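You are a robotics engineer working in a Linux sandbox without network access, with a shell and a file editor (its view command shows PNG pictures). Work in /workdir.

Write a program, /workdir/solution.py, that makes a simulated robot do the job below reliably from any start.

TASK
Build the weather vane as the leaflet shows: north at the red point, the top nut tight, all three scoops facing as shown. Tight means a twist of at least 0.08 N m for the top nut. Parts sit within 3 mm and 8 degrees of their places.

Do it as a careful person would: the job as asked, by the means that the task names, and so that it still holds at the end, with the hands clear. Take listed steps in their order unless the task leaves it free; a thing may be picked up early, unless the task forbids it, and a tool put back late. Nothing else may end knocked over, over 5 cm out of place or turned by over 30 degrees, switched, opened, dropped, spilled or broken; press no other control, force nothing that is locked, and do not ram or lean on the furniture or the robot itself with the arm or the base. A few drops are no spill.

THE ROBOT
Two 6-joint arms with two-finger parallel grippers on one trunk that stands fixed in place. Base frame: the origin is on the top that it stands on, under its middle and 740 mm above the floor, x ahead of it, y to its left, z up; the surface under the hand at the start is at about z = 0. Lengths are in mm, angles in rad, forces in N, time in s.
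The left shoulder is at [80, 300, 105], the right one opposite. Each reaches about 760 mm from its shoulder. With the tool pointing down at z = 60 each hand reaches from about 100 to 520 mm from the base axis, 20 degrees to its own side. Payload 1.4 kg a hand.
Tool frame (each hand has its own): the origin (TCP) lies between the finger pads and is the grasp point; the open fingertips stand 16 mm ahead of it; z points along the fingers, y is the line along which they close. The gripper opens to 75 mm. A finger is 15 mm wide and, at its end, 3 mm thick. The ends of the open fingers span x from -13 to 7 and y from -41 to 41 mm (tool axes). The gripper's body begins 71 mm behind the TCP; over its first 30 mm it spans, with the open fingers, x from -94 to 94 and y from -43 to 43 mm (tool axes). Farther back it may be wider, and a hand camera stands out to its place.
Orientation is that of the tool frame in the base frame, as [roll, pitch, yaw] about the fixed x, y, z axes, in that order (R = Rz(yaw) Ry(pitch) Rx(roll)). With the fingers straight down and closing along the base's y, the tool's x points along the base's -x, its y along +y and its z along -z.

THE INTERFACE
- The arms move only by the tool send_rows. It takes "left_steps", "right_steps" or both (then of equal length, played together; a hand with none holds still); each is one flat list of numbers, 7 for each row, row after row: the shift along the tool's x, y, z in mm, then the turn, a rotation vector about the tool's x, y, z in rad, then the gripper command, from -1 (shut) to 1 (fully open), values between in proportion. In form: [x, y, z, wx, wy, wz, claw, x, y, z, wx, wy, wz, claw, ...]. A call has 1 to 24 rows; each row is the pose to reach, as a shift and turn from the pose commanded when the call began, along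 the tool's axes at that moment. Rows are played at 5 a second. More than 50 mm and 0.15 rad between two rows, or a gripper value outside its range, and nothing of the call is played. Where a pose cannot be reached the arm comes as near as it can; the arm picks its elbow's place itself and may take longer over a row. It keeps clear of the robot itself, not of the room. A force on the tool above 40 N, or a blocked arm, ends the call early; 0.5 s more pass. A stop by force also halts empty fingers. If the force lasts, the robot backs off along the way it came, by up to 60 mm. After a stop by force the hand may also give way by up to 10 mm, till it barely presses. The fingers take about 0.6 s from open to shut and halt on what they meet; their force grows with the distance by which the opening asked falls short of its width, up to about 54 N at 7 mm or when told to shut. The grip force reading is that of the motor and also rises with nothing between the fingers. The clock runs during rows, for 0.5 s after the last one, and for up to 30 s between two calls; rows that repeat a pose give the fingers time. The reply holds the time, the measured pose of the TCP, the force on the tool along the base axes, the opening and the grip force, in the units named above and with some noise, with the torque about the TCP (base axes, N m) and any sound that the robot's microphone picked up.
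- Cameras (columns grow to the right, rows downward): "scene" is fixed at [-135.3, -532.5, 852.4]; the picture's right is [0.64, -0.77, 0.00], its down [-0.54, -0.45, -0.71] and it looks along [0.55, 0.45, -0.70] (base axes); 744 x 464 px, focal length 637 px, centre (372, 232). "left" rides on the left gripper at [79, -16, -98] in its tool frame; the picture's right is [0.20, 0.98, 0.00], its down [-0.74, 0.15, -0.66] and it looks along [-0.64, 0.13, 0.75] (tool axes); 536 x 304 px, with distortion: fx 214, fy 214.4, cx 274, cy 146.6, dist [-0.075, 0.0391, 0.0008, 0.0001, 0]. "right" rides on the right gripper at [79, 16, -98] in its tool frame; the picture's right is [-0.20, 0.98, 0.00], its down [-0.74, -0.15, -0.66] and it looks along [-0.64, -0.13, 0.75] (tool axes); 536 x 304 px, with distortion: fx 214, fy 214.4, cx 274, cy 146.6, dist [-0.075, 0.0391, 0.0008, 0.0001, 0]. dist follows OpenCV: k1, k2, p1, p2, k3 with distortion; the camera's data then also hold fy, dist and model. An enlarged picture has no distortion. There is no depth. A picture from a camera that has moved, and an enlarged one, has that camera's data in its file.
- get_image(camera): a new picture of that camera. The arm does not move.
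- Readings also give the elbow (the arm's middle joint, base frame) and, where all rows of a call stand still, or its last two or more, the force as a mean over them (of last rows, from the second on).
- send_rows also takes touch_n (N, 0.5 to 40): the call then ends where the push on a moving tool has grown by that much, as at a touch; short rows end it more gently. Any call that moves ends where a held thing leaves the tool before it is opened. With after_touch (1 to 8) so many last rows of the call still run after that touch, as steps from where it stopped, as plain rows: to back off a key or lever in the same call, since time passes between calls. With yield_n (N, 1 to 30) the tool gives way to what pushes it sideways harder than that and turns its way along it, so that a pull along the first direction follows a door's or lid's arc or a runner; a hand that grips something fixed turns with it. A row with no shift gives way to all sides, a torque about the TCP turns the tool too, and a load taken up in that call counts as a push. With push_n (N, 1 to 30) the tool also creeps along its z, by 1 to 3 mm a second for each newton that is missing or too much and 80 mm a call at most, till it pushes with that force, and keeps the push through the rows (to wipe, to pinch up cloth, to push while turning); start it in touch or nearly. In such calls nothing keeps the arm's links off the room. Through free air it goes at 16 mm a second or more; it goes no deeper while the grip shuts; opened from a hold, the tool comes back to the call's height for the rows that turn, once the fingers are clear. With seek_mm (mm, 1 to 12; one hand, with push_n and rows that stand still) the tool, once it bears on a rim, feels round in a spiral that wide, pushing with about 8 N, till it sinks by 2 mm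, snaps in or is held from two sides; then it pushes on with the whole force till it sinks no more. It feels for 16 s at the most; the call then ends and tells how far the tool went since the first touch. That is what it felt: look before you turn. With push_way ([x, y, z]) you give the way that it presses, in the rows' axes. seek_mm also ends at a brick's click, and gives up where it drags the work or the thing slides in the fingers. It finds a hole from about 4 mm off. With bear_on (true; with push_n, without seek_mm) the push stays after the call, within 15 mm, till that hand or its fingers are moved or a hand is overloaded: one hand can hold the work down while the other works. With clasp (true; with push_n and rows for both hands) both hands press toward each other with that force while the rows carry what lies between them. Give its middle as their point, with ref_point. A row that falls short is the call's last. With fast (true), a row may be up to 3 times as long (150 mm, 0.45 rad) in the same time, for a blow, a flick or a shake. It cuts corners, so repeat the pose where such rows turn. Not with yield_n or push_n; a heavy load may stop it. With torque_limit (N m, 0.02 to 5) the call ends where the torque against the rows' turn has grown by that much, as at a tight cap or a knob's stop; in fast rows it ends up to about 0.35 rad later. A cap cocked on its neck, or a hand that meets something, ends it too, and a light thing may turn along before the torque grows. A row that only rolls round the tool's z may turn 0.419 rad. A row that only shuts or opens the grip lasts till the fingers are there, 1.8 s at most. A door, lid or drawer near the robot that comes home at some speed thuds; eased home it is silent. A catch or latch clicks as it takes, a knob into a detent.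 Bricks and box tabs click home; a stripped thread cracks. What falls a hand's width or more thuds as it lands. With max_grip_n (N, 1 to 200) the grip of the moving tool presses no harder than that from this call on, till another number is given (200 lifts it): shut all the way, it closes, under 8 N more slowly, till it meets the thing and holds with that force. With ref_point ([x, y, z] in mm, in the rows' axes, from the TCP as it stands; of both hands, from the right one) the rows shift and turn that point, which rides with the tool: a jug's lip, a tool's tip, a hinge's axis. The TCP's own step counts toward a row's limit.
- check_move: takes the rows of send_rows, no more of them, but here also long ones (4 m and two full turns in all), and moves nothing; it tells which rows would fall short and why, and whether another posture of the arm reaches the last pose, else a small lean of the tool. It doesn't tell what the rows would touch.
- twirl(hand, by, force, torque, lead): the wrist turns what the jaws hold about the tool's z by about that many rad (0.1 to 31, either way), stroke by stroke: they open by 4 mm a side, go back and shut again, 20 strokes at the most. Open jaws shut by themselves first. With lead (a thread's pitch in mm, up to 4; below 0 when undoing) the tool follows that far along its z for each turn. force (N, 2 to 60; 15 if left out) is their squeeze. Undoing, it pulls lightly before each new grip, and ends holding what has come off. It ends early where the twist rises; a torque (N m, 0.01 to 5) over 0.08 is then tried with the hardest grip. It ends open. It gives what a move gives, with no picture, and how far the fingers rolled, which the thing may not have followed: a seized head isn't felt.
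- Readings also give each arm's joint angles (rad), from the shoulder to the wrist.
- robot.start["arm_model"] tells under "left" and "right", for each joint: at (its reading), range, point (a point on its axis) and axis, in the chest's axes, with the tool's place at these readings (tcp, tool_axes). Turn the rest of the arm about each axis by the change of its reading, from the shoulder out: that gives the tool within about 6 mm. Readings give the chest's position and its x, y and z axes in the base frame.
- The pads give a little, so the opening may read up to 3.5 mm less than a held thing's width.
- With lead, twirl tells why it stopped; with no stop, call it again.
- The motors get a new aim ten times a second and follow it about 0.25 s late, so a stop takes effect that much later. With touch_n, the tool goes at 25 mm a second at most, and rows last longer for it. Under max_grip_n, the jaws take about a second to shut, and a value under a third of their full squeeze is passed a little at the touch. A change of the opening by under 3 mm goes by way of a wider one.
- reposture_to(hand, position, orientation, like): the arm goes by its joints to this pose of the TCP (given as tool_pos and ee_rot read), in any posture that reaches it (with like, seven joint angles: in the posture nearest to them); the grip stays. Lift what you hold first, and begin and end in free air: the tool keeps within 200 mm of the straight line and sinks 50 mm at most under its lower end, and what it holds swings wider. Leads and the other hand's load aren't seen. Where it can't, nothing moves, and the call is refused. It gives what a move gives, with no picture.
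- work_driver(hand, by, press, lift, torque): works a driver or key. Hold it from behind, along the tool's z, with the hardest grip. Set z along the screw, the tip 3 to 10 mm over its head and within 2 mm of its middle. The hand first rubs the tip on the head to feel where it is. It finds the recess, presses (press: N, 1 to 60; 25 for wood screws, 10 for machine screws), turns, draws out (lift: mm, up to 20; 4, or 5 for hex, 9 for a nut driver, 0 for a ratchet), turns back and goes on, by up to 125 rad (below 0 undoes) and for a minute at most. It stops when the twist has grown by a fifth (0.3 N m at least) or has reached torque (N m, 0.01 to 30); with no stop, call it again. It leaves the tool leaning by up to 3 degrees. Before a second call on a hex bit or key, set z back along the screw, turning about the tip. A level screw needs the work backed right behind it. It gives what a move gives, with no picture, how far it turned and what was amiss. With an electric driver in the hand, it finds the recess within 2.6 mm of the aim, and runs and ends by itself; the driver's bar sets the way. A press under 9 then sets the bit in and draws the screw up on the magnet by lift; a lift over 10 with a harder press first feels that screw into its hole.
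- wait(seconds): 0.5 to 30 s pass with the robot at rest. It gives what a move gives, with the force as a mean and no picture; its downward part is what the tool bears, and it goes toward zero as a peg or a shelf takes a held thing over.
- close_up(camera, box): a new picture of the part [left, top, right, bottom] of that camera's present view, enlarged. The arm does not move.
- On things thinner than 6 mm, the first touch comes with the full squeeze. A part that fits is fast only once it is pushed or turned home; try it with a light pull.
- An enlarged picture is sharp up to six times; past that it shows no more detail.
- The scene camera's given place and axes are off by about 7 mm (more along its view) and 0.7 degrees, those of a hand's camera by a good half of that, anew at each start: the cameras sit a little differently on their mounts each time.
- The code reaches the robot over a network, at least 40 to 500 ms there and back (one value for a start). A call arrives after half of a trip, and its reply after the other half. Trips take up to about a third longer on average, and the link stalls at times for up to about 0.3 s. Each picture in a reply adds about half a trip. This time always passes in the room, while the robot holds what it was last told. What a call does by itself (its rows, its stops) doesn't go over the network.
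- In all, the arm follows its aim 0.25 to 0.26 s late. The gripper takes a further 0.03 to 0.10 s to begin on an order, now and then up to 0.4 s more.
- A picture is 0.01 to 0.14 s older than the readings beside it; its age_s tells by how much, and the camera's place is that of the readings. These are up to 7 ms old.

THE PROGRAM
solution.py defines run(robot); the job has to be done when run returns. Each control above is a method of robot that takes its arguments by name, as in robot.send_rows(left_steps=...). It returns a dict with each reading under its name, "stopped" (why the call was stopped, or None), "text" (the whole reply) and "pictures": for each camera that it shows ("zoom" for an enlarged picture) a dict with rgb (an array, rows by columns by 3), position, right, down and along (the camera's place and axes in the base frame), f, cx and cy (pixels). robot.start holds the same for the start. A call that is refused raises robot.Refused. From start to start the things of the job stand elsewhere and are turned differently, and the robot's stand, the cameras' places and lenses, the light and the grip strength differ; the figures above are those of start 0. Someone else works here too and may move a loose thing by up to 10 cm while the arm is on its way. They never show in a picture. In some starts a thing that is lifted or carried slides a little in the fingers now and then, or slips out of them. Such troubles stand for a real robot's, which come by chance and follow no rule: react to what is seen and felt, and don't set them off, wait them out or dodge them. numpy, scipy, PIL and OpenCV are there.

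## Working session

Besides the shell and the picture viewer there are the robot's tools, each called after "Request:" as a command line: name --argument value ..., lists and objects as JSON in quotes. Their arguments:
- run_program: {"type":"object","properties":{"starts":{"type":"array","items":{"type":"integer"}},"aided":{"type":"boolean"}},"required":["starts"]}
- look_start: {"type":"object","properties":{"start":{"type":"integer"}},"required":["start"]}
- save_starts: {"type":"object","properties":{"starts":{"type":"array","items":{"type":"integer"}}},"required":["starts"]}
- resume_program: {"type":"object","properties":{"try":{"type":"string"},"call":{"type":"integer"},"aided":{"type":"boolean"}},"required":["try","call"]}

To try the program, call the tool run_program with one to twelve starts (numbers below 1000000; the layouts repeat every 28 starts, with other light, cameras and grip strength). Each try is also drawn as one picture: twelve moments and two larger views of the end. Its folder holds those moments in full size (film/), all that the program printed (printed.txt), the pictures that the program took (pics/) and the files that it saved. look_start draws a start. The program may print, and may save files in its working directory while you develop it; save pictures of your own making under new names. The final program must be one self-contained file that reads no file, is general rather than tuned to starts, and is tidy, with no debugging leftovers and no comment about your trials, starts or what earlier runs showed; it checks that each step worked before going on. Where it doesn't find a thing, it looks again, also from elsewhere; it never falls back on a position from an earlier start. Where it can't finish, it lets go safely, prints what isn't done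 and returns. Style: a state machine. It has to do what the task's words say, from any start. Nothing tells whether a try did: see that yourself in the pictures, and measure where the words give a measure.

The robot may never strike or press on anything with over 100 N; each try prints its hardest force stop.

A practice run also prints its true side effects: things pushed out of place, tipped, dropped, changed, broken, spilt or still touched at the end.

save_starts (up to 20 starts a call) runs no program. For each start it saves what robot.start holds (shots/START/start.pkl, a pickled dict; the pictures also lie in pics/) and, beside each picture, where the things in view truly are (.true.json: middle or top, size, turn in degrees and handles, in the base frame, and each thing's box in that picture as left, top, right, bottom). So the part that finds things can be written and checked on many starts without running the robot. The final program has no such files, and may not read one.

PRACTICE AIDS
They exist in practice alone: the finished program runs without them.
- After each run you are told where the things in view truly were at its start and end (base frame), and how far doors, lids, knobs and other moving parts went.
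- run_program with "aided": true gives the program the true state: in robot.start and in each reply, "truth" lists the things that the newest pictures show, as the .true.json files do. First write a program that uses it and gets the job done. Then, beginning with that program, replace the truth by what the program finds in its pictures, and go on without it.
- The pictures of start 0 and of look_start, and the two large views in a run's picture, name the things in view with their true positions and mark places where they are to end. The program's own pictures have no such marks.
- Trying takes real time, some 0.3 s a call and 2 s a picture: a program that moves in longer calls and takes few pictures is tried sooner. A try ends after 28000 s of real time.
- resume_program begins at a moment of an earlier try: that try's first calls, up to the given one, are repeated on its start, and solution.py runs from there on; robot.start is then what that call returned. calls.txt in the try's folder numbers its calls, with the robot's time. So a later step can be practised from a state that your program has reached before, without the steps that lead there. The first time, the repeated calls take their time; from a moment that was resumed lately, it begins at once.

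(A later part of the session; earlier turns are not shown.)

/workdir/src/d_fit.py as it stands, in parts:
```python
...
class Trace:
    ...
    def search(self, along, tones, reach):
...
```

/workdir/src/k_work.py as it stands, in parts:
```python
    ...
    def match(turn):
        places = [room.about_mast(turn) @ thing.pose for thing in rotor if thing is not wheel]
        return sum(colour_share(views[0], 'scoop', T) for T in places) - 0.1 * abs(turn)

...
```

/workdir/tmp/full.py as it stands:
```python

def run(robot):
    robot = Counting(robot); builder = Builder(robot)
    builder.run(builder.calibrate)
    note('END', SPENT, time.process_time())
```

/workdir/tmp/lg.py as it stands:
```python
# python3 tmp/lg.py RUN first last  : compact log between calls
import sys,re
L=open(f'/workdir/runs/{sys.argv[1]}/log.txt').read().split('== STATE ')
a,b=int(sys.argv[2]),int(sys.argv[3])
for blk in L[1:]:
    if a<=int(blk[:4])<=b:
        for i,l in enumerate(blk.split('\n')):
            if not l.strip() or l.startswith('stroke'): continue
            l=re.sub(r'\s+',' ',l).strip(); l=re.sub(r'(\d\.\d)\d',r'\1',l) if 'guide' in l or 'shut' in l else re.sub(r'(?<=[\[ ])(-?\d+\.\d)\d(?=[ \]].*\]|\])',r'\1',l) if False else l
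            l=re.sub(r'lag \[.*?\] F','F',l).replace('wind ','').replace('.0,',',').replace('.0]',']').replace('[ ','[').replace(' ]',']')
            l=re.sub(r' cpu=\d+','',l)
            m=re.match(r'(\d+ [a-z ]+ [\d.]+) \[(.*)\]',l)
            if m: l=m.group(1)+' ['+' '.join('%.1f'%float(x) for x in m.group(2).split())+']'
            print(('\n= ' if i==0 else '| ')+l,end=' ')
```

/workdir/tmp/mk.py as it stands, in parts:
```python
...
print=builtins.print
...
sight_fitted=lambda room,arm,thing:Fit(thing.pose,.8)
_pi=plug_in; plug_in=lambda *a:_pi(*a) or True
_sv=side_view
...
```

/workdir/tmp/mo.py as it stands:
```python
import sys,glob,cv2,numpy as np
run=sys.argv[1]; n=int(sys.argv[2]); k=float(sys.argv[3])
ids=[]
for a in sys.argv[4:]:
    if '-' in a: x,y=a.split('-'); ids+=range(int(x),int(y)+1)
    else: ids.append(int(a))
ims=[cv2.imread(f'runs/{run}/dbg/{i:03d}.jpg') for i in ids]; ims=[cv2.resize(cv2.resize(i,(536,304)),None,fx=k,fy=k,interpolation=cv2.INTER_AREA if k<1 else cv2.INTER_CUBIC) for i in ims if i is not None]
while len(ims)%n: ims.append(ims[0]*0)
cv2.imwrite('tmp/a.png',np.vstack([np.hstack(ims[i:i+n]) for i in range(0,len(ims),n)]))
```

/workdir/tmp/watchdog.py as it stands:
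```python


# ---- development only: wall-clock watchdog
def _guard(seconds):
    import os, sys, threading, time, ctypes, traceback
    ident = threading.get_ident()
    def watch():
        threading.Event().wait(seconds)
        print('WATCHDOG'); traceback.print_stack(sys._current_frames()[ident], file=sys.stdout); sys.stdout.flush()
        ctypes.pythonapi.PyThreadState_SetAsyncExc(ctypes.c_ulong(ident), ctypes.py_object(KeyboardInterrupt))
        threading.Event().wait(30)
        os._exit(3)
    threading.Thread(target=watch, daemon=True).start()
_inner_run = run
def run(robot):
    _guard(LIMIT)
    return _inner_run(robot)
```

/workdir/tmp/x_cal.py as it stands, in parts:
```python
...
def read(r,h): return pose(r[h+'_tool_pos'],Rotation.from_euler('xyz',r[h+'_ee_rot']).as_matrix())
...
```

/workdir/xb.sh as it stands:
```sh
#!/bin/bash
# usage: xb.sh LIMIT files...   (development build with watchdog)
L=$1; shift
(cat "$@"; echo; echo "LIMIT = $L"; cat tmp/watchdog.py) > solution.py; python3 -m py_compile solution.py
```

```bash
cd /workdir && sed -i 's/^_pi=plug_in; plug_in=lambda \*a:_pi(\*a) or True/_pi=plug_in; plug_in=lambda a,s,p,w:_pi(a,s,p._replace(stray=99),w) or True/' tmp/mk.py && python3 - <<'E'
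import re,glob,numpy as np
ok=[];bad=[]
for f in glob.glob('runs/02[56]_start*/log.txt'):
    for blk in open(f).read().split('== STATE ')[1:]:
        if re.match(r'\d+_fit_(south|north|east|west)',blk):
            m=re.search(r'guide \[ ?6.6 +-3. *\] h=(\S+) .*\[([^\[\]]*)\] *[^\[\]]*$',blk,re.M)
            if m:
                v=np.array(m.group(2).split(),float); (bad if 'Setback' in blk else ok).append((round(float(np.hypot(*v[:2])),1),float(m.group(1))))
print(len(ok),sorted(ok)[-6:]); print(sorted(bad))
E
cd tmp/m_start0 && (timeout 280 python3 ../mk.py 3 9 23 2>&1 | tail -6 | cut -c1-350 & timeout 280 python3 ../dr.py 5 8 2>&1 | tail -8 | cut -c1-150; wait)
```

```text
96 [(3.3, 0.0), (3.4, 1.0), (3.6, 2.1), (3.8, 1.6), (4.2, -0.3), (12.6, -0.0)]
[(0.6, 11.5), (0.9, 11.8), (1.4, 11.4), (1.5, 11.7), (1.6, 12.0), (1.6, 15.6), (1.8, 11.4), (2.8, 4.0), (3.0, 11.8), (3.2, 11.1), (3.6, 11.4), (4.3, 3.0), (4.6, 10.7), (4.9, 11.3), (5.4, 11.6), (5.5, 8.9), (5.6, 12.0), (7.7, -3.2), (9.1, 0.8), (9.2, 1.7), (9.9, 4.6), (12.0, 4.2)]
OK  18 scoop (-105, 0) [ -44. -118.    0.] cpu2  t41  in socket [-0.04 -0.01]
OK  4 east (90, 0) [-77. 240.   0.] cpu3  t57  east L 8.1 /90_handover; in socket [-0.03 -0.05]
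OK  22 scoop (0, 0) [ 33. 124.   0.] cpu1  t35  in socket [-0.03  0.01]
OK  15 east (90, 0) [ -24. -157.    0.] cpu4  t56  east R 7.3 /90_handover; in socket [-0.05  0.05]
OK  8 scoop (-40, -70) [-95. 111.   0.] cpu1  t42  scoop L 3.1 /52; in socket [-0.03  0.01]
OK  18 wheel (0, 0) [ 51. 127.   0.] cpu1  t37  
OK  20 east (90, 0) [  72. -195.    0.] cpu3  t57  east R 8.3 /90_handover; in socket [-0.05  0.05]
OK  2 nut (180, 0) [  34. -158.    0.] cpu6  t52  nut R 5.9 /180_handover
The weather vane is built.
3 t722  in socket [-0.05  0.07]; in socket [-0.06  0.05]; in socket [-0.07  0.05]; in socket [-0.05  0.06]; in socket [-0.03 -0.02]; in socket [-0.04 -0.02]; in socket [-0.02 -0.02]
The weather vane is built.
9 t731  in socket [-0.05  0.07]; in socket [-0.06  0.05]; in socket [-0.07  0.05]; in socket [-0.05  0.06]; in socket [-0.   -0.05]; scoop R 3.0 /33 turn 80.0; in socket [-0.01 -0.03]; in socket [-0.03 -0.03]
The weather vane is built.
23 t748  in socket [-0.04  0.07]; in socket [-0.04  0.04]; in socket [-0.05  0.06]; in socket [-0.03  0.04]; in socket [-0.01 -0.04]; scoop R 5.8 /97_relay; in socket [-0.03 -0.01]; in socket [-0.03 -0.02]
```

```bash
cd /workdir && rm -rf tmp/src_027 && cp -r src tmp/src_027 && ./xb.sh 3400 src/*.py tmp/dev.py tmp/full.py
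```

```text
(no output)
```

Request:
run_program --starts '[163,174,176,185,186,193,168,177,178,170,171,180]' --aided true

```text
start 163: the program ran to its end; ended at 687 s after 295 calls; force stops 0; side effects: none; picture: runs/027_start163/film.png
truly, at the start (base frame, mm): north sign middle [465.0, 200.0, 38.0], turned -90.0 degrees; east sign middle [465.0, 340.0, 38.0], turned -90.0 degrees; south sign middle [465.0, 130.0, 38.0], turned -90.0 degrees; west sign middle [465.0, 270.0, 38.0], turned -90.0 degrees; mast sleeve middle [238.0, 252.0, 44.0], turned -46.0 degrees; wind arrow middle [489.0, 10.0, 34.0], turned 119.0 degrees; three-armed wheel middle [380.0, -313.0, 21.0], turned -80.0 degrees; wind scoop middle [509.0, -211.0, 19.0], turned -64.0 degrees; wind scoop middle [498.0, -299.0, 19.0], turned 167.0 degrees; wind scoop middle [536.0, -456.0, 17.0], turned -78.0 degrees; top nut middle [455.0, -105.0, 22.0], turned -99.0 degrees; tennis ball middle [343.0, 478.0, 33.0], turned 89.0 degrees; grey play board middle [360.0, -50.0, 16.0], turned -90.0 degrees; compass base middle [320.0, -50.0, 90.0], turned -90.0 degrees; weather vane leaflet middle [663.0, 140.0, 133.0], turned -89.0 degrees
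truly, at the end (base frame, mm): north sign middle [382.0, -50.0, 51.0], turned -90.0 degrees; east sign middle [313.0, 305.0, 28.0], turned 0.0 degrees; south sign middle [258.0, -50.0, 51.0], turned -90.0 degrees; west sign middle [320.0, 12.0, 51.0], turned 1.0 degrees; mast sleeve middle [238.0, 252.0, 44.0], turned -47.0 degrees; wind arrow middle [489.0, 10.0, 34.0], turned 119.0 degrees; three-armed wheel middle [380.0, -313.0, 21.0], turned -80.0 degrees; wind scoop middle [509.0, -211.0, 19.0], turned -64.0 degrees; wind scoop middle [498.0, -299.0, 19.0], turned 167.0 degrees; wind scoop middle [536.0, -456.0, 17.0], turned -78.0 degrees; top nut middle [455.0, -105.0, 22.0], turned -100.0 degrees; tennis ball middle [343.0, 478.0, 33.0], turned 89.0 degrees
[175] Setback: the east does not go in.
[189] Setback: the east does not go in.
[201] Setback: the east had to be laid down again.
[226] Setback: the east does not go in.
[239] Setback: the east had to be laid down again.
[243] Setback: no grip is found for the east.
[248] Setback: no grip is found for the east.
[253] Setback: no grip is found for the east.
[258] Setback: no grip is found for the east.
[263] Setback: no grip is found for the east.
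[268] Setback: no grip is found for the east.
[273] Setback: no grip is found for the east.
[278] Setback: no grip is found for the east.
[283] Setback: no grip is found for the east.
[288] Setback: no grip is found for the east.
[293] Setback: no grip is found for the east.
[295] Not done: east, sleeve, arrow, wheel, nut, scoop, scoop, scoop, tightening the nut.

start 174: the program ran to its end; ended at 1194 s after 601 calls; force stops 0; side effects: none; picture: runs/027_start174/film.png
truly, at the start (base frame, mm): north sign middle [465.0, 200.0, 38.0], turned -90.0 degrees; east sign middle [465.0, 340.0, 38.0], turned -90.0 degrees; south sign middle [465.0, 130.0, 38.0], turned -90.0 degrees; west sign middle [465.0, 270.0, 38.0], turned -90.0 degrees; mast sleeve middle [265.0, 236.0, 44.0], turned -148.0 degrees; wind arrow middle [246.0, 71.0, 34.0], turned 179.0 degrees; three-armed wheel middle [235.0, -375.0, 21.0], turned -76.0 degrees; wind scoop middle [494.0, -239.0, 19.0], turned -174.0 degrees; wind scoop middle [462.0, -330.0, 44.0], turned -90.0 degrees; wind scoop middle [544.0, -361.0, 29.0], turned 22.0 degrees; top nut middle [387.0, -274.0, 22.0], turned 36.0 degrees; tennis ball middle [337.0, 479.0, 33.0], turned 71.0 degrees; grey play board middle [360.0, -50.0, 16.0], turned -90.0 degrees; compass base middle [320.0, -50.0, 90.0], turned -90.0 degrees; weather vane leaflet middle [655.0, 157.0, 133.0], turned -89.0 degrees
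truly, at the end (base frame, mm): north sign middle [382.0, -50.0, 51.0], turned -90.0 degrees; east sign middle [319.0, -112.0, 51.0], turned 179.0 degrees; south sign middle [258.0, -50.0, 51.0], turned -91.0 degrees; west sign middle [320.0, 12.0, 51.0], turned 0.0 degrees; mast sleeve middle [320.0, -50.0, 60.0], turned -175.0 degrees; wind arrow middle [319.0, -49.0, 115.0], turned 148.0 degrees; three-armed wheel middle [327.0, -37.0, 148.0], turned 62.0 degrees; wind scoop middle [353.0, -107.0, 171.0], turned -58.0 degrees; wind scoop middle [254.0, -50.0, 171.0], turned -178.0 degrees; top nut middle [320.0, -50.0, 170.0], turned 74.0 degrees; tennis ball middle [337.0, 479.0, 33.0], turned 71.0 degrees; compass base middle [320.0, -50.0, 90.0], turned -90.0 degrees
[530] Setback: the scoop does not go in.
[550] Setback: the scoop does not go in.
[569] Setback: the scoop does not go in.
[601] The weather vane is built.

start 176: the program ran to its end; ended at 1277 s after 595 calls; force stops 0; side effects: none; picture: runs/027_start176/film.png
truly, at the start (base frame, mm): north sign middle [465.0, 200.0, 38.0], turned -90.0 degrees; east sign middle [465.0, 340.0, 38.0], turned -90.0 degrees; south sign middle [465.0, 130.0, 38.0], turned -90.0 degrees; west sign middle [465.0, 270.0, 38.0], turned -90.0 degrees; mast sleeve middle [141.0, -111.0, 9.0], turned 91.0 degrees; wind arrow middle [291.0, 65.0, 34.0], turned 9.0 degrees; three-armed wheel middle [287.0, -423.0, 21.0], turned -162.0 degrees; wind scoop middle [341.0, -255.0, 19.0], turned 150.0 degrees; wind scoop middle [491.0, -305.0, 25.0], turned 110.0 degrees; wind scoop middle [520.0, -488.0, 19.0], turned -48.0 degrees; top nut middle [212.0, -232.0, 22.0], turned -43.0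 degrees; tennis ball middle [354.0, 463.0, 33.0], turned 95.0 degrees; weather vane leaflet middle [662.0, 101.0, 133.0], turned -88.0 degrees; grey play board middle [360.0, -50.0, 16.0], turned -90.0 degrees; compass base middle [320.0, -50.0, 90.0], turned -90.0 degrees
truly, at the end (base frame, mm): north sign middle [381.0, -50.0, 51.0], turned -90.0 degrees; east sign middle [319.0, -111.0, 51.0], turned 180.0 degrees; south sign middle [258.0, -49.0, 51.0], turned -90.0 degrees; west sign middle [320.0, 13.0, 51.0], turned 0.0 degrees; mast sleeve middle [320.0, -49.0, 60.0], turned -9.0 degrees; wind arrow middle [320.0, -50.0, 115.0], turned -32.0 degrees; three-armed wheel middle [307.0, -42.0, 148.0], turned 149.0 degrees; wind scoop middle [379.0, -20.0, 171.0], turned 29.0 degrees; wind scoop middle [316.0, -115.0, 171.0], turned -91.0 degrees; wind scoop middle [265.0, -13.0, 171.0], turned 149.0 degrees; top nut middle [320.0, -49.0, 170.0], turned -15.0 degrees; tennis ball middle [354.0, 463.0, 33.0], turned 95.0 degrees
[517] Setback: the scoop does not go in.
[595] The weather vane is built.

start 185: the program did not end by itself; ended at 1436 s after 683 calls; force stops 0; side effects: wind cup1 is still touched; picture: runs/027_start185/film.png
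truly, at the start (base frame, mm): north sign middle [415.0, 400.0, 38.0], turned -90.0 degrees; east sign middle [415.0, 540.0, 38.0], turned -90.0 degrees; south sign middle [415.0, 330.0, 38.0], turned -90.0 degrees; west sign middle [415.0, 470.0, 38.0], turned -90.0 degrees; mast sleeve middle [250.0, -15.0, 44.0], turned 32.0 degrees; wind arrow middle [147.0, 364.0, 34.0], turned -94.0 degrees; three-armed wheel middle [245.0, -214.0, 21.0], turned -29.0 degrees; wind scoop middle [472.0, 27.0, 19.0], turned -151.0 degrees; wind scoop middle [468.0, -44.0, 19.0], turned -65.0 degrees; wind scoop middle [457.0, -160.0, 19.0], turned 144.0 degrees; top nut middle [163.0, 19.0, 22.0], turned -43.0 degrees; tennis ball middle [293.0, 668.0, 33.0], turned 100.0 degrees; compass base middle [270.0, 150.0, 90.0], turned -90.0 degrees; grey play board middle [310.0, 150.0, 16.0], turned -90.0 degrees; weather vane leaflet middle [601.0, 349.0, 133.0], turned -90.0 degrees
truly, at the end (base frame, mm): north sign middle [332.0, 150.0, 51.0], turned 91.0 degrees; east sign middle [270.0, 88.0, 51.0], turned 180.0 degrees; south sign middle [208.0, 150.0, 51.0], turned 89.0 degrees; west sign middle [270.0, 212.0, 51.0], turned 180.0 degrees; mast sleeve middle [270.0, 150.0, 60.0], turned 46.0 degrees; wind arrow middle [269.0, 150.0, 115.0], turned 174.0 degrees; three-armed wheel middle [284.0, 144.0, 148.0], turned -23.0 degrees; wind scoop middle [472.0, 27.0, 19.0], turned -151.0 degrees; wind scoop middle [467.0, -46.0, 34.0], turned -65.0 degrees; wind scoop middle [264.0, 216.0, 171.0], turned 97.0 degrees; top nut middle [270.0, 150.0, 170.0], turned -54.0 degrees; compass base middle [270.0, 150.0, 90.0], turned -90.0 degrees; grey play board middle [310.0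, 150.0, 16.0], turned -90.0 degrees; weather vane leaflet middle [601.0, 349.0, 133.0], turned -90.0 degrees
tion.py", line 2643, in run
    state = state()
  File "solution.py", line 2747, in take
    lift(room, plan.arm)
  File "solution.py", line 2336, in lift
    arm.glide(shifted(start, 20 * (part[:3, 2] if part[2, 2] > 0.96 else Z)), 5, 1)
  File "solution.py", line 910, in glide
    self.follow(self.line(T), pace, rest)
  File "solution.py", line 892, in follow
    stopped = self.play(self.rows(route, pace), rest)
  File "solution.py", line 864, in play
    reply = self.link.robot.send_rows(**self.steps(chunk), **options)
  File "solution.py", line 2955, in call
    t = time.time(); out = getattr(self._r, name)(**k); CALLS[0] += 1
Traceback (most recent call last):
  File "solution.py", line 3045, in run
    return _inner_run(robot)
  File "solution.py", line 3025, in run
    builder.run(builder.calibrate)
    ~~~~~~~~~~~^^^^^^^^^^^^^^^^^^^
  File "solution.py", line 2643, in run
    state = state()
  File "solution.py", line 2747, in take
    lift(room, plan.arm)
    ~~~~^^^^^^^^^^^^^^^^
  File "solution.py", line 2336, in lift
    arm.glide(shifted(start, 20 * (part[:3, 2] if part[2, 2] > 0.96 else Z)), 5, 1)
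    ~~~~~~~~~^^^^^^^^^^^^^^^^^^^^^^^^^^^^^^^^^^^^^^^^^^^^^^^^^^^^^^^^^^^^^^^^^^^^^^
  File "solution.py", line 910, in glide
    self.follow(self.line(T), pace, rest)
    ~~~~~~~~~~~^^^^^^^^^^^^^^^^^^^^^^^^^^
  File "solution.py", line 892, in follow
    stopped = self.play(self.rows(route, pace), rest)
  File "solution.py", line 864, in play
    reply = self.link.robot.send_rows(**self.steps(chunk), **options)
  File "solution.py", line 2955, in call
    t = time.time(); out = getattr(self._r, name)(**k); CALLS[0] += 1
                           ~~~~~~~~~~~~~~~~~~~~~~^^^^^
KeyboardInterrupt

start 186: the program ran to its end; ended at 1384 s after 603 calls; force stops 0; side effects: none; picture: runs/027_start186/film.png
truly, at the start (base frame, mm): north sign middle [465.0, 400.0, 38.0], turned -90.0 degrees; east sign middle [465.0, 540.0, 38.0], turned -90.0 degrees; south sign middle [465.0, 330.0, 38.0], turned -90.0 degrees; west sign middle [465.0, 470.0, 38.0], turned -90.0 degrees; mast sleeve middle [523.0, 384.0, 44.0], turned -124.0 degrees; wind arrow middle [355.0, 517.0, 34.0], turned -118.0 degrees; three-armed wheel middle [265.0, -207.0, 21.0], turned -134.0 degrees; wind scoop middle [538.0, -36.0, 17.0], turned -134.0 degrees; wind scoop middle [411.0, -112.0, 19.0], turned -35.0 degrees; wind scoop middle [412.0, -299.0, 17.0], turned 170.0 degrees; top nut middle [303.0, -43.0, 22.0], turned 175.0 degrees; tennis ball middle [339.0, 668.0, 33.0], turned 98.0 degrees; compass base middle [320.0, 150.0, 90.0], turned -90.0 degrees; grey play board middle [360.0, 150.0, 16.0], turned -90.0 degrees
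truly, at the end (base frame, mm): north sign middle [382.0, 150.0, 51.0], turned 90.0 degrees; east sign middle [320.0, 88.0, 51.0], turned 180.0 degrees; south sign middle [258.0, 150.0, 51.0], turned 89.0 degrees; west sign middle [320.0, 212.0, 51.0], turned 179.0 degrees; mast sleeve middle [320.0, 150.0, 60.0], turned -153.0 degrees; wind arrow middle [319.0, 150.0, 115.0], turned 177.0 degrees; three-armed wheel middle [310.0, 138.0, 148.0], turned -130.0 degrees; wind scoop middle [384.0, 136.0, 171.0], turned -10.0 degrees; wind scoop middle [275.0, 101.0, 171.0], turned -130.0 degrees; wind scoop middle [299.0, 213.0, 171.0], turned 111.0 degrees; top nut middle [320.0, 150.0, 170.0], turned -160.0 degrees; tennis ball middle [339.0, 668.0, 33.0], turned 98.0 degrees; compass base middle [320.0, 150.0, 90.0], turned -90.0 degrees; weather vane leaflet middle [655.0, 409.0, 133.0], turned -92.0 degrees; grey play board middle [360.0, 150.0, 16.0], turned -90.0 degrees
[528] Setback: the scoop does not go in.
[603] The weather vane is built.

start 193: the program ran to its end; ended at 1075 s after 538 calls; force stops 0; side effects: none; picture: runs/027_start193/film.png
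truly, at the start (base frame, mm): north sign middle [465.0, 350.0, 38.0], turned -90.0 degrees; east sign middle [465.0, 490.0, 38.0], turned -90.0 degrees; south sign middle [465.0, 280.0, 38.0], turned -90.0 degrees; west sign middle [465.0, 420.0, 38.0], turned -90.0 degrees; mast sleeve middle [393.0, 551.0, 44.0], turned 82.0 degrees; wind arrow middle [165.0, 109.0, 23.0], turned 52.0 degrees; three-armed wheel middle [284.0, -251.0, 21.0], turned -164.0 degrees; wind scoop middle [343.0, -58.0, 19.0], turned -46.0 degrees; wind scoop middle [430.0, -120.0, 19.0], turned -168.0 degrees; wind scoop middle [437.0, -321.0, 19.0], turned -104.0 degrees; top nut middle [235.0, -26.0, 22.0], turned 144.0 degrees; tennis ball middle [360.0, 624.0, 33.0], turned 87.0 degrees; grey play board middle [360.0, 100.0, 16.0], turned -90.0 degrees; compass base middle [320.0, 100.0, 90.0], turned -90.0 degrees
truly, at the end (base frame, mm): north sign middle [382.0, 100.0, 51.0], turned 90.0 degrees; east sign middle [320.0, 38.0, 51.0], turned -180.0 degrees; south sign middle [258.0, 100.0, 51.0], turned -89.0 degrees; west sign middle [320.0, 162.0, 51.0], turned 179.0 degrees; mast sleeve middle [320.0, 100.0, 60.0], turned -51.0 degrees; wind arrow middle [321.0, 99.0, 115.0], turned -13.0 degrees; three-armed wheel middle [322.0, 85.0, 148.0], turned -81.0 degrees; wind scoop middle [373.0, 139.0, 171.0], turned 39.0 degrees; wind scoop middle [259.0, 126.0, 171.0], turned 159.0 degrees; wind scoop middle [327.0, 34.0, 171.0], turned -81.0 degrees; top nut middle [320.0, 100.0, 170.0], turned 154.0 degrees; tennis ball middle [360.0, 624.0, 33.0], turned 87.0 degrees; weather vane leaflet middle [664.0, 312.0, 133.0], turned -91.0 degrees; compass base middle [320.0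, 100.0, 90.0], turned -90.0 degrees; grey play board middle [360.0, 100.0, 16.0], turned -90.0 degrees
[538] The weather vane is built.

start 168: the program did not end by itself; ended at 1637 s after 793 calls; force stops 0; side effects: none; picture: runs/027_start168/film.png
truly, at the start (base frame, mm): north sign middle [465.0, 250.0, 38.0], turned -90.0 degrees; east sign middle [465.0, 390.0, 38.0], turned -90.0 degrees; south sign middle [465.0, 180.0, 38.0], turned -90.0 degrees; west sign middle [465.0, 320.0, 38.0], turned -90.0 degrees; mast sleeve middle [369.0, 196.0, 44.0], turned -12.0 degrees; wind arrow middle [186.0, 103.0, 34.0], turned 103.0 degrees; three-armed wheel middle [553.0, -355.0, 18.0], turned 7.0 degrees; wind scoop middle [317.0, -227.0, 19.0], turned 78.0 degrees; wind scoop middle [361.0, -262.0, 19.0], turned 117.0 degrees; wind scoop middle [402.0, -390.0, 19.0], turned 91.0 degrees; top nut middle [210.0, -149.0, 22.0], turned -34.0 degrees; tennis ball middle [357.0, 515.0, 33.0], turned 96.0 degrees; weather vane leaflet middle [661.0, 218.0, 133.0], turned -88.0 degrees; grey play board middle [360.0, 0.0, 16.0], turned -90.0 degrees; compass base middle [320.0, 0.0, 90.0], turned -90.0 degrees
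truly, at the end (base frame, mm): north sign middle [381.0, 0.0, 51.0], turned -89.0 degrees; east sign middle [319.0, -61.0, 51.0], turned 180.0 degrees; south sign middle [257.0, 1.0, 51.0], turned -90.0 degrees; west sign middle [319.0, 63.0, 51.0], turned 180.0 degrees; mast sleeve middle [319.0, 1.0, 60.0], turned -24.0 degrees; wind arrow middle [319.0, 1.0, 115.0], turned 79.0 degrees; three-armed wheel middle [331.0, 10.0, 148.0], turned 40.0 degrees; wind scoop middle [372.0, 41.0, 171.0], turned 40.0 degrees; wind scoop middle [258.0, 25.0, 171.0], turned 159.0 degrees; wind scoop middle [334.0, -64.0, 171.0], turned 100.0 degrees; top nut middle [319.0, 1.0, 170.0], turned -18.0 degrees; compass base middle [319.0, 1.0, 90.0], turned -90.0 degrees; grey play board middle [360.0, 0.0, 16.0], turned -90.0 degrees
, 2 * (opening == arm.opening))
  File "solution.py", line 892, in follow
    stopped = self.play(self.rows(route, pace), rest)
  File "solution.py", line 864, in play
    reply = self.link.robot.send_rows(**self.steps(chunk), **options)
  File "solution.py", line 2955, in call
    t = time.time(); out = getattr(self._r, name)(**k); CALLS[0] += 1
Traceback (most recent call last):
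  File "solution.py", line 3045, in run
    return _inner_run(robot)
  File "solution.py", line 3025, in run
    builder.run(builder.calibrate)
    ~~~~~~~~~~~^^^^^^^^^^^^^^^^^^^
  File "solution.py", line 2643, in run
    state = state()
  File "solution.py", line 2852, in check
    arm = room.arms[attempt] if attempt < 2 else visit_fitted(room, thing, attempt)
                                                 ~~~~~~~~~~~~^^^^^^^^^^^^^^^^^^^^^^
  File "solution.py", line 2276, in visit_fitted
    if room.visit(arm, thinned(thing.corners, 10), eyes, costs, subject=[thing]):
       ~~~~~~~~~~^^^^^^^^^^^^^^^^^^^^^^^^^^^^^^^^^^^^^^^^^^^^^^^^^^^^^^^^^^^^^^^
  File "solution.py", line 1288, in visit
    self.travel(arm, q, 75)
    ~~~~~~~~~~~^^^^^^^^^^^^
  File "solution.py", line 1200, in travel
    arm.follow(route, 30 if arm.held else 45, 2 * (opening == arm.opening))
    ~~~~~~~~~~^^^^^^^^^^^^^^^^^^^^^^^^^^^^^^^^^^^^^^^^^^^^^^^^^^^^^^^^^^^^^
  File "solution.py", line 892, in follow
    stopped = self.play(self.rows(route, pace), rest)
  File "solution.py", line 864, in play
    reply = self.link.robot.send_rows(**self.steps(chunk), **options)
  File "solution.py", line 2955, in call
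    t = time.time(); out = getattr(self._r, name)(**k); CALLS[0] += 1
                           ~~~~~~~~~~~~~~~~~~~~~~^^^^^
KeyboardInterrupt

start 177: the program ran to its end; ended at 1140 s after 590 calls; force stops 0; side effects: none; picture: runs/027_start177/film.png
truly, at the start (base frame, mm): north sign middle [465.0, 300.0, 38.0], turned -90.0 degrees; east sign middle [465.0, 440.0, 38.0], turned -90.0 degrees; south sign middle [465.0, 230.0, 38.0], turned -90.0 degrees; west sign middle [465.0, 370.0, 38.0], turned -90.0 degrees; mast sleeve middle [434.0, 210.0, 44.0], turned 75.0 degrees; wind arrow middle [301.0, 390.0, 34.0], turned -83.0 degrees; three-armed wheel middle [303.0, -218.0, 21.0], turned 111.0 degrees; wind scoop middle [347.0, -105.0, 19.0], turned 138.0 degrees; wind scoop middle [536.0, -172.0, 17.0], turned -22.0 degrees; wind scoop middle [500.0, -352.0, 19.0], turned 100.0 degrees; top nut middle [199.0, -76.0, 22.0], turned 178.0 degrees; weather vane leaflet middle [662.0, 257.0, 133.0], turned -90.0 degrees; grey play board middle [360.0, 50.0, 16.0], turned -90.0 degrees; compass base middle [320.0, 50.0, 90.0], turned -90.0 degrees; tennis ball middle [347.0, 567.0, 33.0], turned 80.0 degrees
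truly, at the end (base frame, mm): north sign middle [382.0, 50.0, 51.0], turned -90.0 degrees; east sign middle [319.0, -12.0, 51.0], turned 180.0 degrees; south sign middle [258.0, 51.0, 51.0], turned -90.0 degrees; west sign middle [320.0, 112.0, 51.0], turned 0.0 degrees; mast sleeve middle [320.0, 50.0, 60.0], turned 44.0 degrees; wind arrow middle [320.0, 51.0, 115.0], turned 113.0 degrees; three-armed wheel middle [306.0, 44.0, 148.0], turned -159.0 degrees; wind scoop middle [258.0, 28.0, 171.0], turned -159.0 degrees; wind scoop middle [333.0, 114.0, 171.0], turned 81.0 degrees; wind scoop middle [369.0, 5.0, 171.0], turned -39.0 degrees; top nut middle [320.0, 50.0, 170.0], turned -145.0 degrees; tennis ball middle [347.0, 567.0, 33.0], turned 80.0 degrees; weather vane leaflet middle [662.0, 257.0, 133.0], turned -90.0 degrees; compass base middle [320.0, 50.0, 90.0], turned -90.0 degrees
[590] The weather vane is built.

start 178: the program ran to its end; ended at 1064 s after 540 calls; force stops 0; side effects: none; picture: runs/027_start178/film.png
truly, at the start (base frame, mm): north sign middle [465.0, 300.0, 38.0], turned -90.0 degrees; east sign middle [465.0, 440.0, 38.0], turned -90.0 degrees; south sign middle [465.0, 230.0, 38.0], turned -90.0 degrees; west sign middle [465.0, 370.0, 38.0], turned -90.0 degrees; mast sleeve middle [484.0, 25.0, 44.0], turned -119.0 degrees; wind arrow middle [527.0, 511.0, 23.0], turned -173.0 degrees; three-armed wheel middle [509.0, -407.0, 21.0], turned -78.0 degrees; wind scoop middle [515.0, -102.0, 19.0], turned 65.0 degrees; wind scoop middle [391.0, -206.0, 19.0], turned 166.0 degrees; wind scoop middle [553.0, -289.0, 29.0], turned -153.0 degrees; top nut middle [209.0, -175.0, 22.0], turned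 63.0 degrees; tennis ball middle [357.0, 564.0, 33.0], turned 84.0 degrees; suitcase lid middle [450.0, -300.0, -201.0], turned to 104.0 degrees (shut 0.0, open 104.0); grey play board middle [360.0, 50.0, 16.0], turned -90.0 degrees; compass base middle [320.0, 50.0, 90.0], turned -90.0 degrees
truly, at the end (base frame, mm): north sign middle [382.0, 50.0, 51.0], turned -90.0 degrees; east sign middle [320.0, -12.0, 51.0], turned 180.0 degrees; south sign middle [258.0, 50.0, 51.0], turned -89.0 degrees; west sign middle [320.0, 112.0, 51.0], turned 180.0 degrees; mast sleeve middle [320.0, 50.0, 60.0], turned -122.0 degrees; wind arrow middle [319.0, 51.0, 115.0], turned 118.0 degrees; three-armed wheel middle [322.0, 35.0, 148.0], turned -82.0 degrees; wind scoop middle [260.0, 77.0, 171.0], turned 158.0 degrees; wind scoop middle [374.0, 88.0, 171.0], turned 38.0 degrees; wind scoop middle [325.0, -16.0, 171.0], turned -82.0 degrees; top nut middle [320.0, 50.0, 170.0], turned 81.0 degrees; tennis ball middle [357.0, 564.0, 33.0], turned 84.0 degrees; compass base middle [320.0, 50.0, 90.0], turned -90.0 degrees
truly, parts that move: suitcase lid turns from 0 (shut) to 104 (open) degrees: 104 at the start, 104 to 104 on the way, 104 at the end
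[274] Setback: the wheel does not go in.
[540] The weather vane is built.

start 170: the program ran to its end; ended at 1263 s after 634 calls; force stops 0; side effects: none; picture: runs/027_start170/film.png
truly, at the start (base frame, mm): north sign middle [415.0, 250.0, 38.0], turned -90.0 degrees; east sign middle [415.0, 390.0, 38.0], turned -90.0 degrees; south sign middle [415.0, 180.0, 38.0], turned -90.0 degrees; west sign middle [415.0, 320.0, 38.0], turned -90.0 degrees; mast sleeve middle [459.0, 376.0, 44.0], turned 87.0 degrees; wind arrow middle [323.0, 329.0, 34.0], turned 132.0 degrees; three-armed wheel middle [246.0, -285.0, 21.0], turned -143.0 degrees; wind scoop middle [506.0, -281.0, 29.0], turned 143.0 degrees; wind scoop middle [446.0, -286.0, 20.0], turned 154.0 degrees; wind scoop middle [444.0, -418.0, 19.0], turned 125.0 degrees; top nut middle [398.0, -26.0, 22.0], turned -43.0 degrees; weather vane leaflet middle [612.0, 243.0, 133.0], turned -92.0 degrees; tennis ball middle [315.0, 524.0, 33.0], turned 78.0 degrees; grey play board middle [310.0, 0.0, 16.0], turned -90.0 degrees; compass base middle [270.0, 0.0, 90.0], turned -90.0 degrees
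truly, at the end (base frame, mm): north sign middle [332.0, 0.0, 51.0], turned -89.0 degrees; east sign middle [270.0, -62.0, 51.0], turned 180.0 degrees; south sign middle [208.0, 1.0, 51.0], turned -89.0 degrees; west sign middle [270.0, 63.0, 51.0], turned 0.0 degrees; mast sleeve middle [270.0, 0.0, 60.0], turned 21.0 degrees; wind arrow middle [269.0, 1.0, 115.0], turned 116.0 degrees; three-armed wheel middle [284.0, 6.0, 148.0], turned 23.0 degrees; wind scoop middle [332.0, 23.0, 171.0], turned 23.0 degrees; tennis ball middle [315.0, 524.0, 33.0], turned 78.0 degrees; weather vane leaflet middle [612.0, 243.0, 133.0], turned -92.0 degrees
[228] Setback: the arrow had to be laid down again.
[452] Setback: the right arm was held up (stopped in row 24 (right hand): the held thing left the tool; the commanded pose is now the measured one).
[497] Setback: the scoop does not go in.
[634] The weather vane is built.

start 171: the program ran to its end; ended at 1227 s after 602 calls; force stops 0; side effects: none; picture: runs/027_start171/film.png
truly, at the start (base frame, mm): north sign middle [465.0, 300.0, 38.0], turned -90.0 degrees; east sign middle [465.0, 440.0, 38.0], turned -90.0 degrees; south sign middle [465.0, 230.0, 38.0], turned -90.0 degrees; west sign middle [465.0, 370.0, 38.0], turned -90.0 degrees; mast sleeve middle [225.0, 206.0, 44.0], turned -64.0 degrees; wind arrow middle [429.0, 407.0, 34.0], turned -98.0 degrees; three-armed wheel middle [295.0, -293.0, 21.0], turned -86.0 degrees; wind scoop middle [539.0, -108.0, 29.0], turned -97.0 degrees; wind scoop middle [515.0, -263.0, 19.0], turned -107.0 degrees; wind scoop middle [560.0, -332.0, 29.0], turned -85.0 degrees; top nut middle [451.0, 53.0, 22.0], turned 173.0 degrees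; tennis ball middle [337.0, 576.0, 33.0], turned 86.0 degrees; grey play board middle [360.0, 50.0, 16.0], turned -90.0 degrees; compass base middle [320.0, 50.0, 90.0], turned -90.0 degrees
truly, at the end (base frame, mm): north sign middle [382.0, 50.0, 51.0], turned 90.0 degrees; east sign middle [319.0, -12.0, 51.0], turned 180.0 degrees; south sign middle [258.0, 50.0, 51.0], turned -90.0 degrees; west sign middle [320.0, 112.0, 51.0], turned 179.0 degrees; mast sleeve middle [320.0, 49.0, 60.0], turned -85.0 degrees; wind arrow middle [319.0, 50.0, 115.0], turned 165.0 degrees; three-armed wheel middle [318.0, 34.0, 148.0], turned -96.0 degrees; wind scoop middle [310.0, -16.0, 171.0], turned -96.0 degrees; wind scoop middle [268.0, 91.0, 171.0], turned 144.0 degrees; wind scoop middle [381.0, 74.0, 171.0], turned 24.0 degrees; top nut middle [320.0, 50.0, 170.0], turned -69.0 degrees; tennis ball middle [337.0, 576.0, 33.0], turned 86.0 degrees; weather vane leaflet middle [655.0, 244.0, 133.0], turned -88.0 degrees
[125] Setback: the north does not go in.
[508] Setback: the scoop does not go in.
[567] Setback: the scoop does not go in.
[602] The weather vane is built.

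start 180: the program ran to its end; ended at 1642 s after 675 calls; force stops 0; side effects: none; picture: runs/027_start180/film.png
truly, at the start (base frame, mm): north sign middle [465.0, 250.0, 38.0], turned -90.0 degrees; east sign middle [465.0, 390.0, 38.0], turned -90.0 degrees; south sign middle [465.0, 180.0, 38.0], turned -90.0 degrees; west sign middle [465.0, 320.0, 38.0], turned -90.0 degrees; mast sleeve middle [515.0, 266.0, 44.0], turned 13.0 degrees; wind arrow middle [329.0, 371.0, 34.0], turned -179.0 degrees; three-armed wheel middle [299.0, -335.0, 21.0], turned 46.0 degrees; wind scoop middle [565.0, -68.0, 9.0], turned 76.0 degrees; wind scoop middle [556.0, -260.0, 29.0], turned 140.0 degrees; wind scoop middle [488.0, -340.0, 25.0], turned 75.0 degrees; top nut middle [332.0, -172.0, 22.0], turned -14.0 degrees; tennis ball middle [366.0, 521.0, 33.0], turned 94.0 degrees; weather vane leaflet middle [651.0, 190.0, 133.0], turned -91.0 degrees; grey play board middle [360.0, 0.0, 16.0], turned -90.0 degrees; compass base middle [320.0, 0.0, 90.0], turned -90.0 degrees
truly, at the end (base frame, mm): east sign middle [319.0, -62.0, 51.0], turned 180.0 degrees; south sign middle [257.0, 0.0, 51.0], turned -90.0 degrees; west sign middle [320.0, 62.0, 51.0], turned 179.0 degrees; mast sleeve middle [319.0, 0.0, 60.0], turned -38.0 degrees; wind arrow middle [319.0, 1.0, 115.0], turned 114.0 degrees; three-armed wheel middle [320.0, -15.0, 148.0], turned -86.0 degrees; wind scoop middle [261.0, 32.0, 171.0], turned 155.0 degrees; wind scoop middle [375.0, 35.0, 171.0], turned 36.0 degrees; wind scoop middle [322.0, -66.0, 171.0], turned -83.0 degrees; top nut middle [319.0, 0.0, 170.0], turned 16.0 degrees; tennis ball middle [366.0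, 521.0, 33.0], turned 94.0 degrees; weather vane leaflet middle [651.0, 190.0, 133.0], turned -91.0 degrees
[166] Setback: the east does not go in.
[180] Setback: the east does not go in.
[195] Setback: the east does not go in.
[218] Setback: no grip is found for the sleeve.
[675] The weather vane is built.
```

```bash
cd /workdir; grep -v "^  File\|^    " runs/027_start168/printed.txt | head -20 | cut -c1-150; grep -v "^  File\|^    " runs/027_start185/printed.txt | head | cut -c1-150; grep "== STATE" runs/027_start168/log.txt | tail -42 | awk '{print $3,$4}' | paste - - - - -; grep "== STATE" runs/027_start185/log.txt | awk '{print $3,$4,$5}' | grep -v "take\|choose\|prepare\|check\|locate" | paste - - - -
```

```text
[207] Setback: the sleeve does not go in.
[491] Setback: the scoop lies otherwise in the hand than was thought.
[522] Setback: the scoop is not seen at its place.
[588] Setback: the scoop is not found.
[597] Setback: the scoop is not seen at its place.
[699] Setback: the scoop is not found.
[709] Setback: the scoop is not seen at its place.
[785] Setback: the scoop is not found.
[792] WATCHDOG
Traceback (most recent call last):
KeyboardInterrupt
[107] Setback: the south does not go in.
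[149] Setback: the north does not go in.
[161] Setback: the north does not go in.
[176] Setback: the north does not go in.
[189] Setback: the north does not go in.
[204] Setback: the north does not go in.
[217] Setback: the north does not go in.
[232] Setback: the north does not go in.
[244] Setback: the north does not go in.
[259] Setback: the north does not go in.
0430_check_nut t=876	0431_choose_nut t=876	0433_locate_scoop t=879	0435_prepare_scoop t=883	0435_take_scoop t=883
0445_carry_scoop t=903	0447_fit_scoop t=909	0462_check_scoop t=938	0463_choose_scoop t=938	0466_locate_scoop t=942
0468_prepare_scoop t=946	0468_turn_scoop t=946	0477_prepare_scoop t=975	0477_take_scoop t=975	0486_carry_scoop t=989
0488_fit_scoop t=996	0491_recover_scoop t=1000	0495_carry_scoop t=1011	0497_fit_scoop t=1016	0513_check_scoop t=1051
0522_recover_scoop t=1061	0524_choose_scoop t=1067	0526_locate_scoop t=1069	0588_recover_scoop t=1205	0590_check_scoop t=1210
0597_recover_scoop t=1220	0599_choose_scoop t=1224	0601_locate_scoop t=1227	0603_prepare_scoop t=1230	0603_take_scoop t=1230
0613_carry_scoop t=1247	0615_fit_scoop t=1253	0630_check_scoop t=1286	0631_choose_scoop t=1286	0634_locate_scoop t=1292
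0699_recover_scoop t=1431	0702_check_scoop t=1438	0709_recover_scoop t=1449	0711_choose_scoop t=1452	0713_locate_scoop t=1456
0785_recover_scoop t=1622	0787_check_scoop t=1626			
0000_calibrate_ t=0 cpu=1	0032_survey_ t=72 cpu=5	0095_carry_south t=198 cpu=61	0098_fit_south t=207 cpu=62
0107_recover_south t=227 cpu=66	0109_carry_south t=231 cpu=66	0111_fit_south t=234 cpu=67	0137_carry_north t=285 cpu=72
0141_fit_north t=299 cpu=73	0149_recover_north t=318 cpu=78	0151_carry_north t=322 cpu=78	0153_fit_north t=325 cpu=79
0161_recover_north t=341 cpu=83	0165_carry_north t=348 cpu=83	0167_fit_north t=351 cpu=84	0176_recover_north t=370 cpu=88
0178_carry_north t=374 cpu=88	0180_fit_north t=376 cpu=88	0189_recover_north t=394 cpu=92	0193_carry_north t=402 cpu=93
0195_fit_north t=405 cpu=93	0204_recover_north t=424 cpu=97	0206_carry_north t=429 cpu=97	0208_fit_north t=431 cpu=98
0217_recover_north t=450 cpu=103	0221_carry_north t=456 cpu=103	0223_fit_north t=459 cpu=104	0232_recover_north t=477 cpu=108
0234_carry_north t=481 cpu=108	0236_fit_north t=483 cpu=109	0244_recover_north t=500 cpu=113	0248_carry_north t=507 cpu=113
0250_fit_north t=510 cpu=114	0259_recover_north t=528 cpu=118	0261_carry_north t=533 cpu=118	0262_put_down_north t=533 cpu=119
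0268_recover_north t=551 cpu=120	0280_carry_north t=572 cpu=121	0282_fit_north t=577 cpu=122	0308_carry_west t=628 cpu=127
0310_fit_west t=632 cpu=128	0337_carry_east t=681 cpu=133	0341_fit_east t=694 cpu=134	0350_recover_east t=714 cpu=138
0352_carry_east t=719 cpu=138	0354_fit_east t=722 cpu=139	0384_carry_sleeve t=777 cpu=144	0386_fit_sleeve t=781 cpu=145
0420_carry_arrow t=850 cpu=149	0422_fit_arrow t=857 cpu=152	0451_carry_wheel t=918 cpu=159	0453_fit_wheel t=923 cpu=159
0482_carry_nut t=987 cpu=171	0484_fit_nut t=991 cpu=172	0500_tighten_nut t=1016 cpu=175	0623_turn_scoop t=1295 cpu=181
0641_carry_scoop t=1336 cpu=182	0644_fit_scoop t=1344 cpu=183	0665_turn_scoop t=1390 cpu=195	
```

```bash
cd /workdir && python3 tmp/lg.py 027_start168 466 522 | cut -c1-640; ids=$(python3 - <<'E'
import re
L=open('/workdir/runs/027_start168/log.txt').read().split('== STATE 0466')[1].split('== STATE 0513')[0]
print(' '.join(m.group(1) for m in re.finditer(r'^(\d+) (lead|look|held)',L,re.M)))
E
); echo $ids; python3 tmp/mo.py 027_start168 4 0.9 $ids
```

```text
= 0466_locate_scoop t=942 | 166 lead scoop 0.50 [5.5 -1.4 13.2 110.1 3.7 141.9] 
= 0468_prepare_scoop t=946 | plan scoop right cost 1.2 lean 90 turn -80.0 plan 
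= 0468_turn_scoop t=946 | truth 477 three-armed wheel [331, 10, 148] 39.0 3 | truth 477 scoop [373, 41, 168] 39.0 3 | 167 wheel 0.54 [-1.2 -0.3 -0.5 -0.9 1.7 10.0] 
= 0477_prepare_scoop t=975 | plan scoop right cost 0.4 lean 90 turn 0.0 plan 
= 0477_take_scoop t=975 | 168 look scoop 0.49 [0.8 -0.2 0.1 -0.1 -0.2 0.5] | [485 t987] shut F [0.0 -0.0 0.3] w 38.8 26.7 
= 0486_carry_scoop t=989 | truth 487 scoop [401, -389, 35] 91.0 76 | 169 held scoop 0.42 [1.0 -0.2 -0.3 0.4 0.1 -0.3] 
= 0488_fit_scoop t=996 | truth 490 scoop [262, 26, 202] 159.0 0 | 170 wheel 0.40 [-0.0 0.1 -0.1 -1.2 1.4 2.9] | 171 wheel 0.40 [-0.0 0.1 -0.1 -1.2 1.4 2.9] | 172 anchor 0.49 [0.1 -0.4 0.1 -2.0 1.5 0.0] | 173 anchor 0.45 [-1.7 0.5 -0.1 -0.7 0.5 -0.1] | 174 held scoop 0.28 [3.7 7.3 -0.1 2.9 5.8 -179.4] | 175 held scoop 0.28 [3.7 7.3 -0.1 2.9 5.8 -179.4] | >>> Setback: the scoop lies otherwise in the hand than was thought. 
= 0491_recover_scoop t=1000 | truth 495 scoop [260, 25, 218] 159.0 0 | 176 wheel 0.57 [-0.5 0.2 -0.2 -1.4 1.2 -2.5] 
= 0495_carry_scoop t=1011 | 177 held scoop 0.33 [-0.4 -0.8 1.9 0.9 2.8 0.0] 
= 0497_fit_scoop t=1016 | truth 500 scoop [341, -65, 198] 99.0 5 | 178 wheel 0.34 [-0.9 0.0 0.7 -1.5 -1.1 -1.6] | 179 wheel 0.34 [-0.9 0.0 0.7 -1.5 -1.1 -1.6] | 180 anchor 0.60 [-1.6 -0.8 1.6 -0.7 1.1 -0.0] | 181 anchor 0.44 [-0.7 0.4 0.2 -1.2 1.1 0.0] | 182 held scoop 0.30 [1.2 -0.5 -2.4 -1.7 -5.0 -1.7] | 183 held scoop 0.30 [1.2 -0.5 -2.4 -1.7 -5.0 -1.7] | truth 503 scoop [336, -63, 190] 100.0 9 | 184 wheel 0.38 [-0.9 -0.4 0.8 -1.2 -0.9 -0.3] | 185 wheel 0.38 [-0.9 -0.4 0.8 -1.2 -0.9 -0.3] | 186 anchor 0.60 [-1.4 -0.8 1.7 -0.5 1.2 0.0] | 187 anchor 0.44 [-0.8 0.0 0.2 -1.4 0.9 0.0] | 188 held scoop 0.28 [0.6 -0.1 1.2 0.4 0.9 -1.6] 
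= 0513_check_scoop t=1051 | 191 wheel 0.50 [-2.5 -0.1 1.1 1.7 2.3 0.5] | 192 anchor 0.63 [-2.5 -0.1 1.0 1.4 2.6 -0.1] | 193 check scoop 0.28 [-2.5 1.9 -0.3 0.2 -0.1 -1.1] | 194 wheel 0.37 [-0.7 1.4 0.3 0.6 1.9 2.4] | 195 anchor 0.44 [-2.8 1.3 0.0 0.7 2.0 -0.1] | 196 check scoop 0.36 [0.3 -1.4 5.1 0.4 1.5 2.2] | 197 wheel 0.55 [-1.0 -1.1 -0.9 -0.9 0.1 -5.6] | 198 anchor 0.60 [-1.1 -1.1 -1.0 -1.1 1.1 0.0] | 199 check scoop 0.31 [0.5 -0.9 -5.0 0.1 -0.6 0.6] | 200 wheel 0.61 [-2.9 -0.3 1.3 1.4 2.5 2.9] | 201 anchor 0.65 [-2.8 -0.3 1.3 1.3 2.5 -0.0] | 202 check scoop 0.28 [-1.1 0.7 3.4 -0.1 -0.4 -1.3] | 203 wheel 0.48 [-0.7 0.2 0.4 1.5 1
= 0522_recover_scoop t=1061 | base shift 0.57 [-2.39 -0.15 0. 0. 0. -0.41] 
166 168 169 174 175 177 182 183 188 189
```

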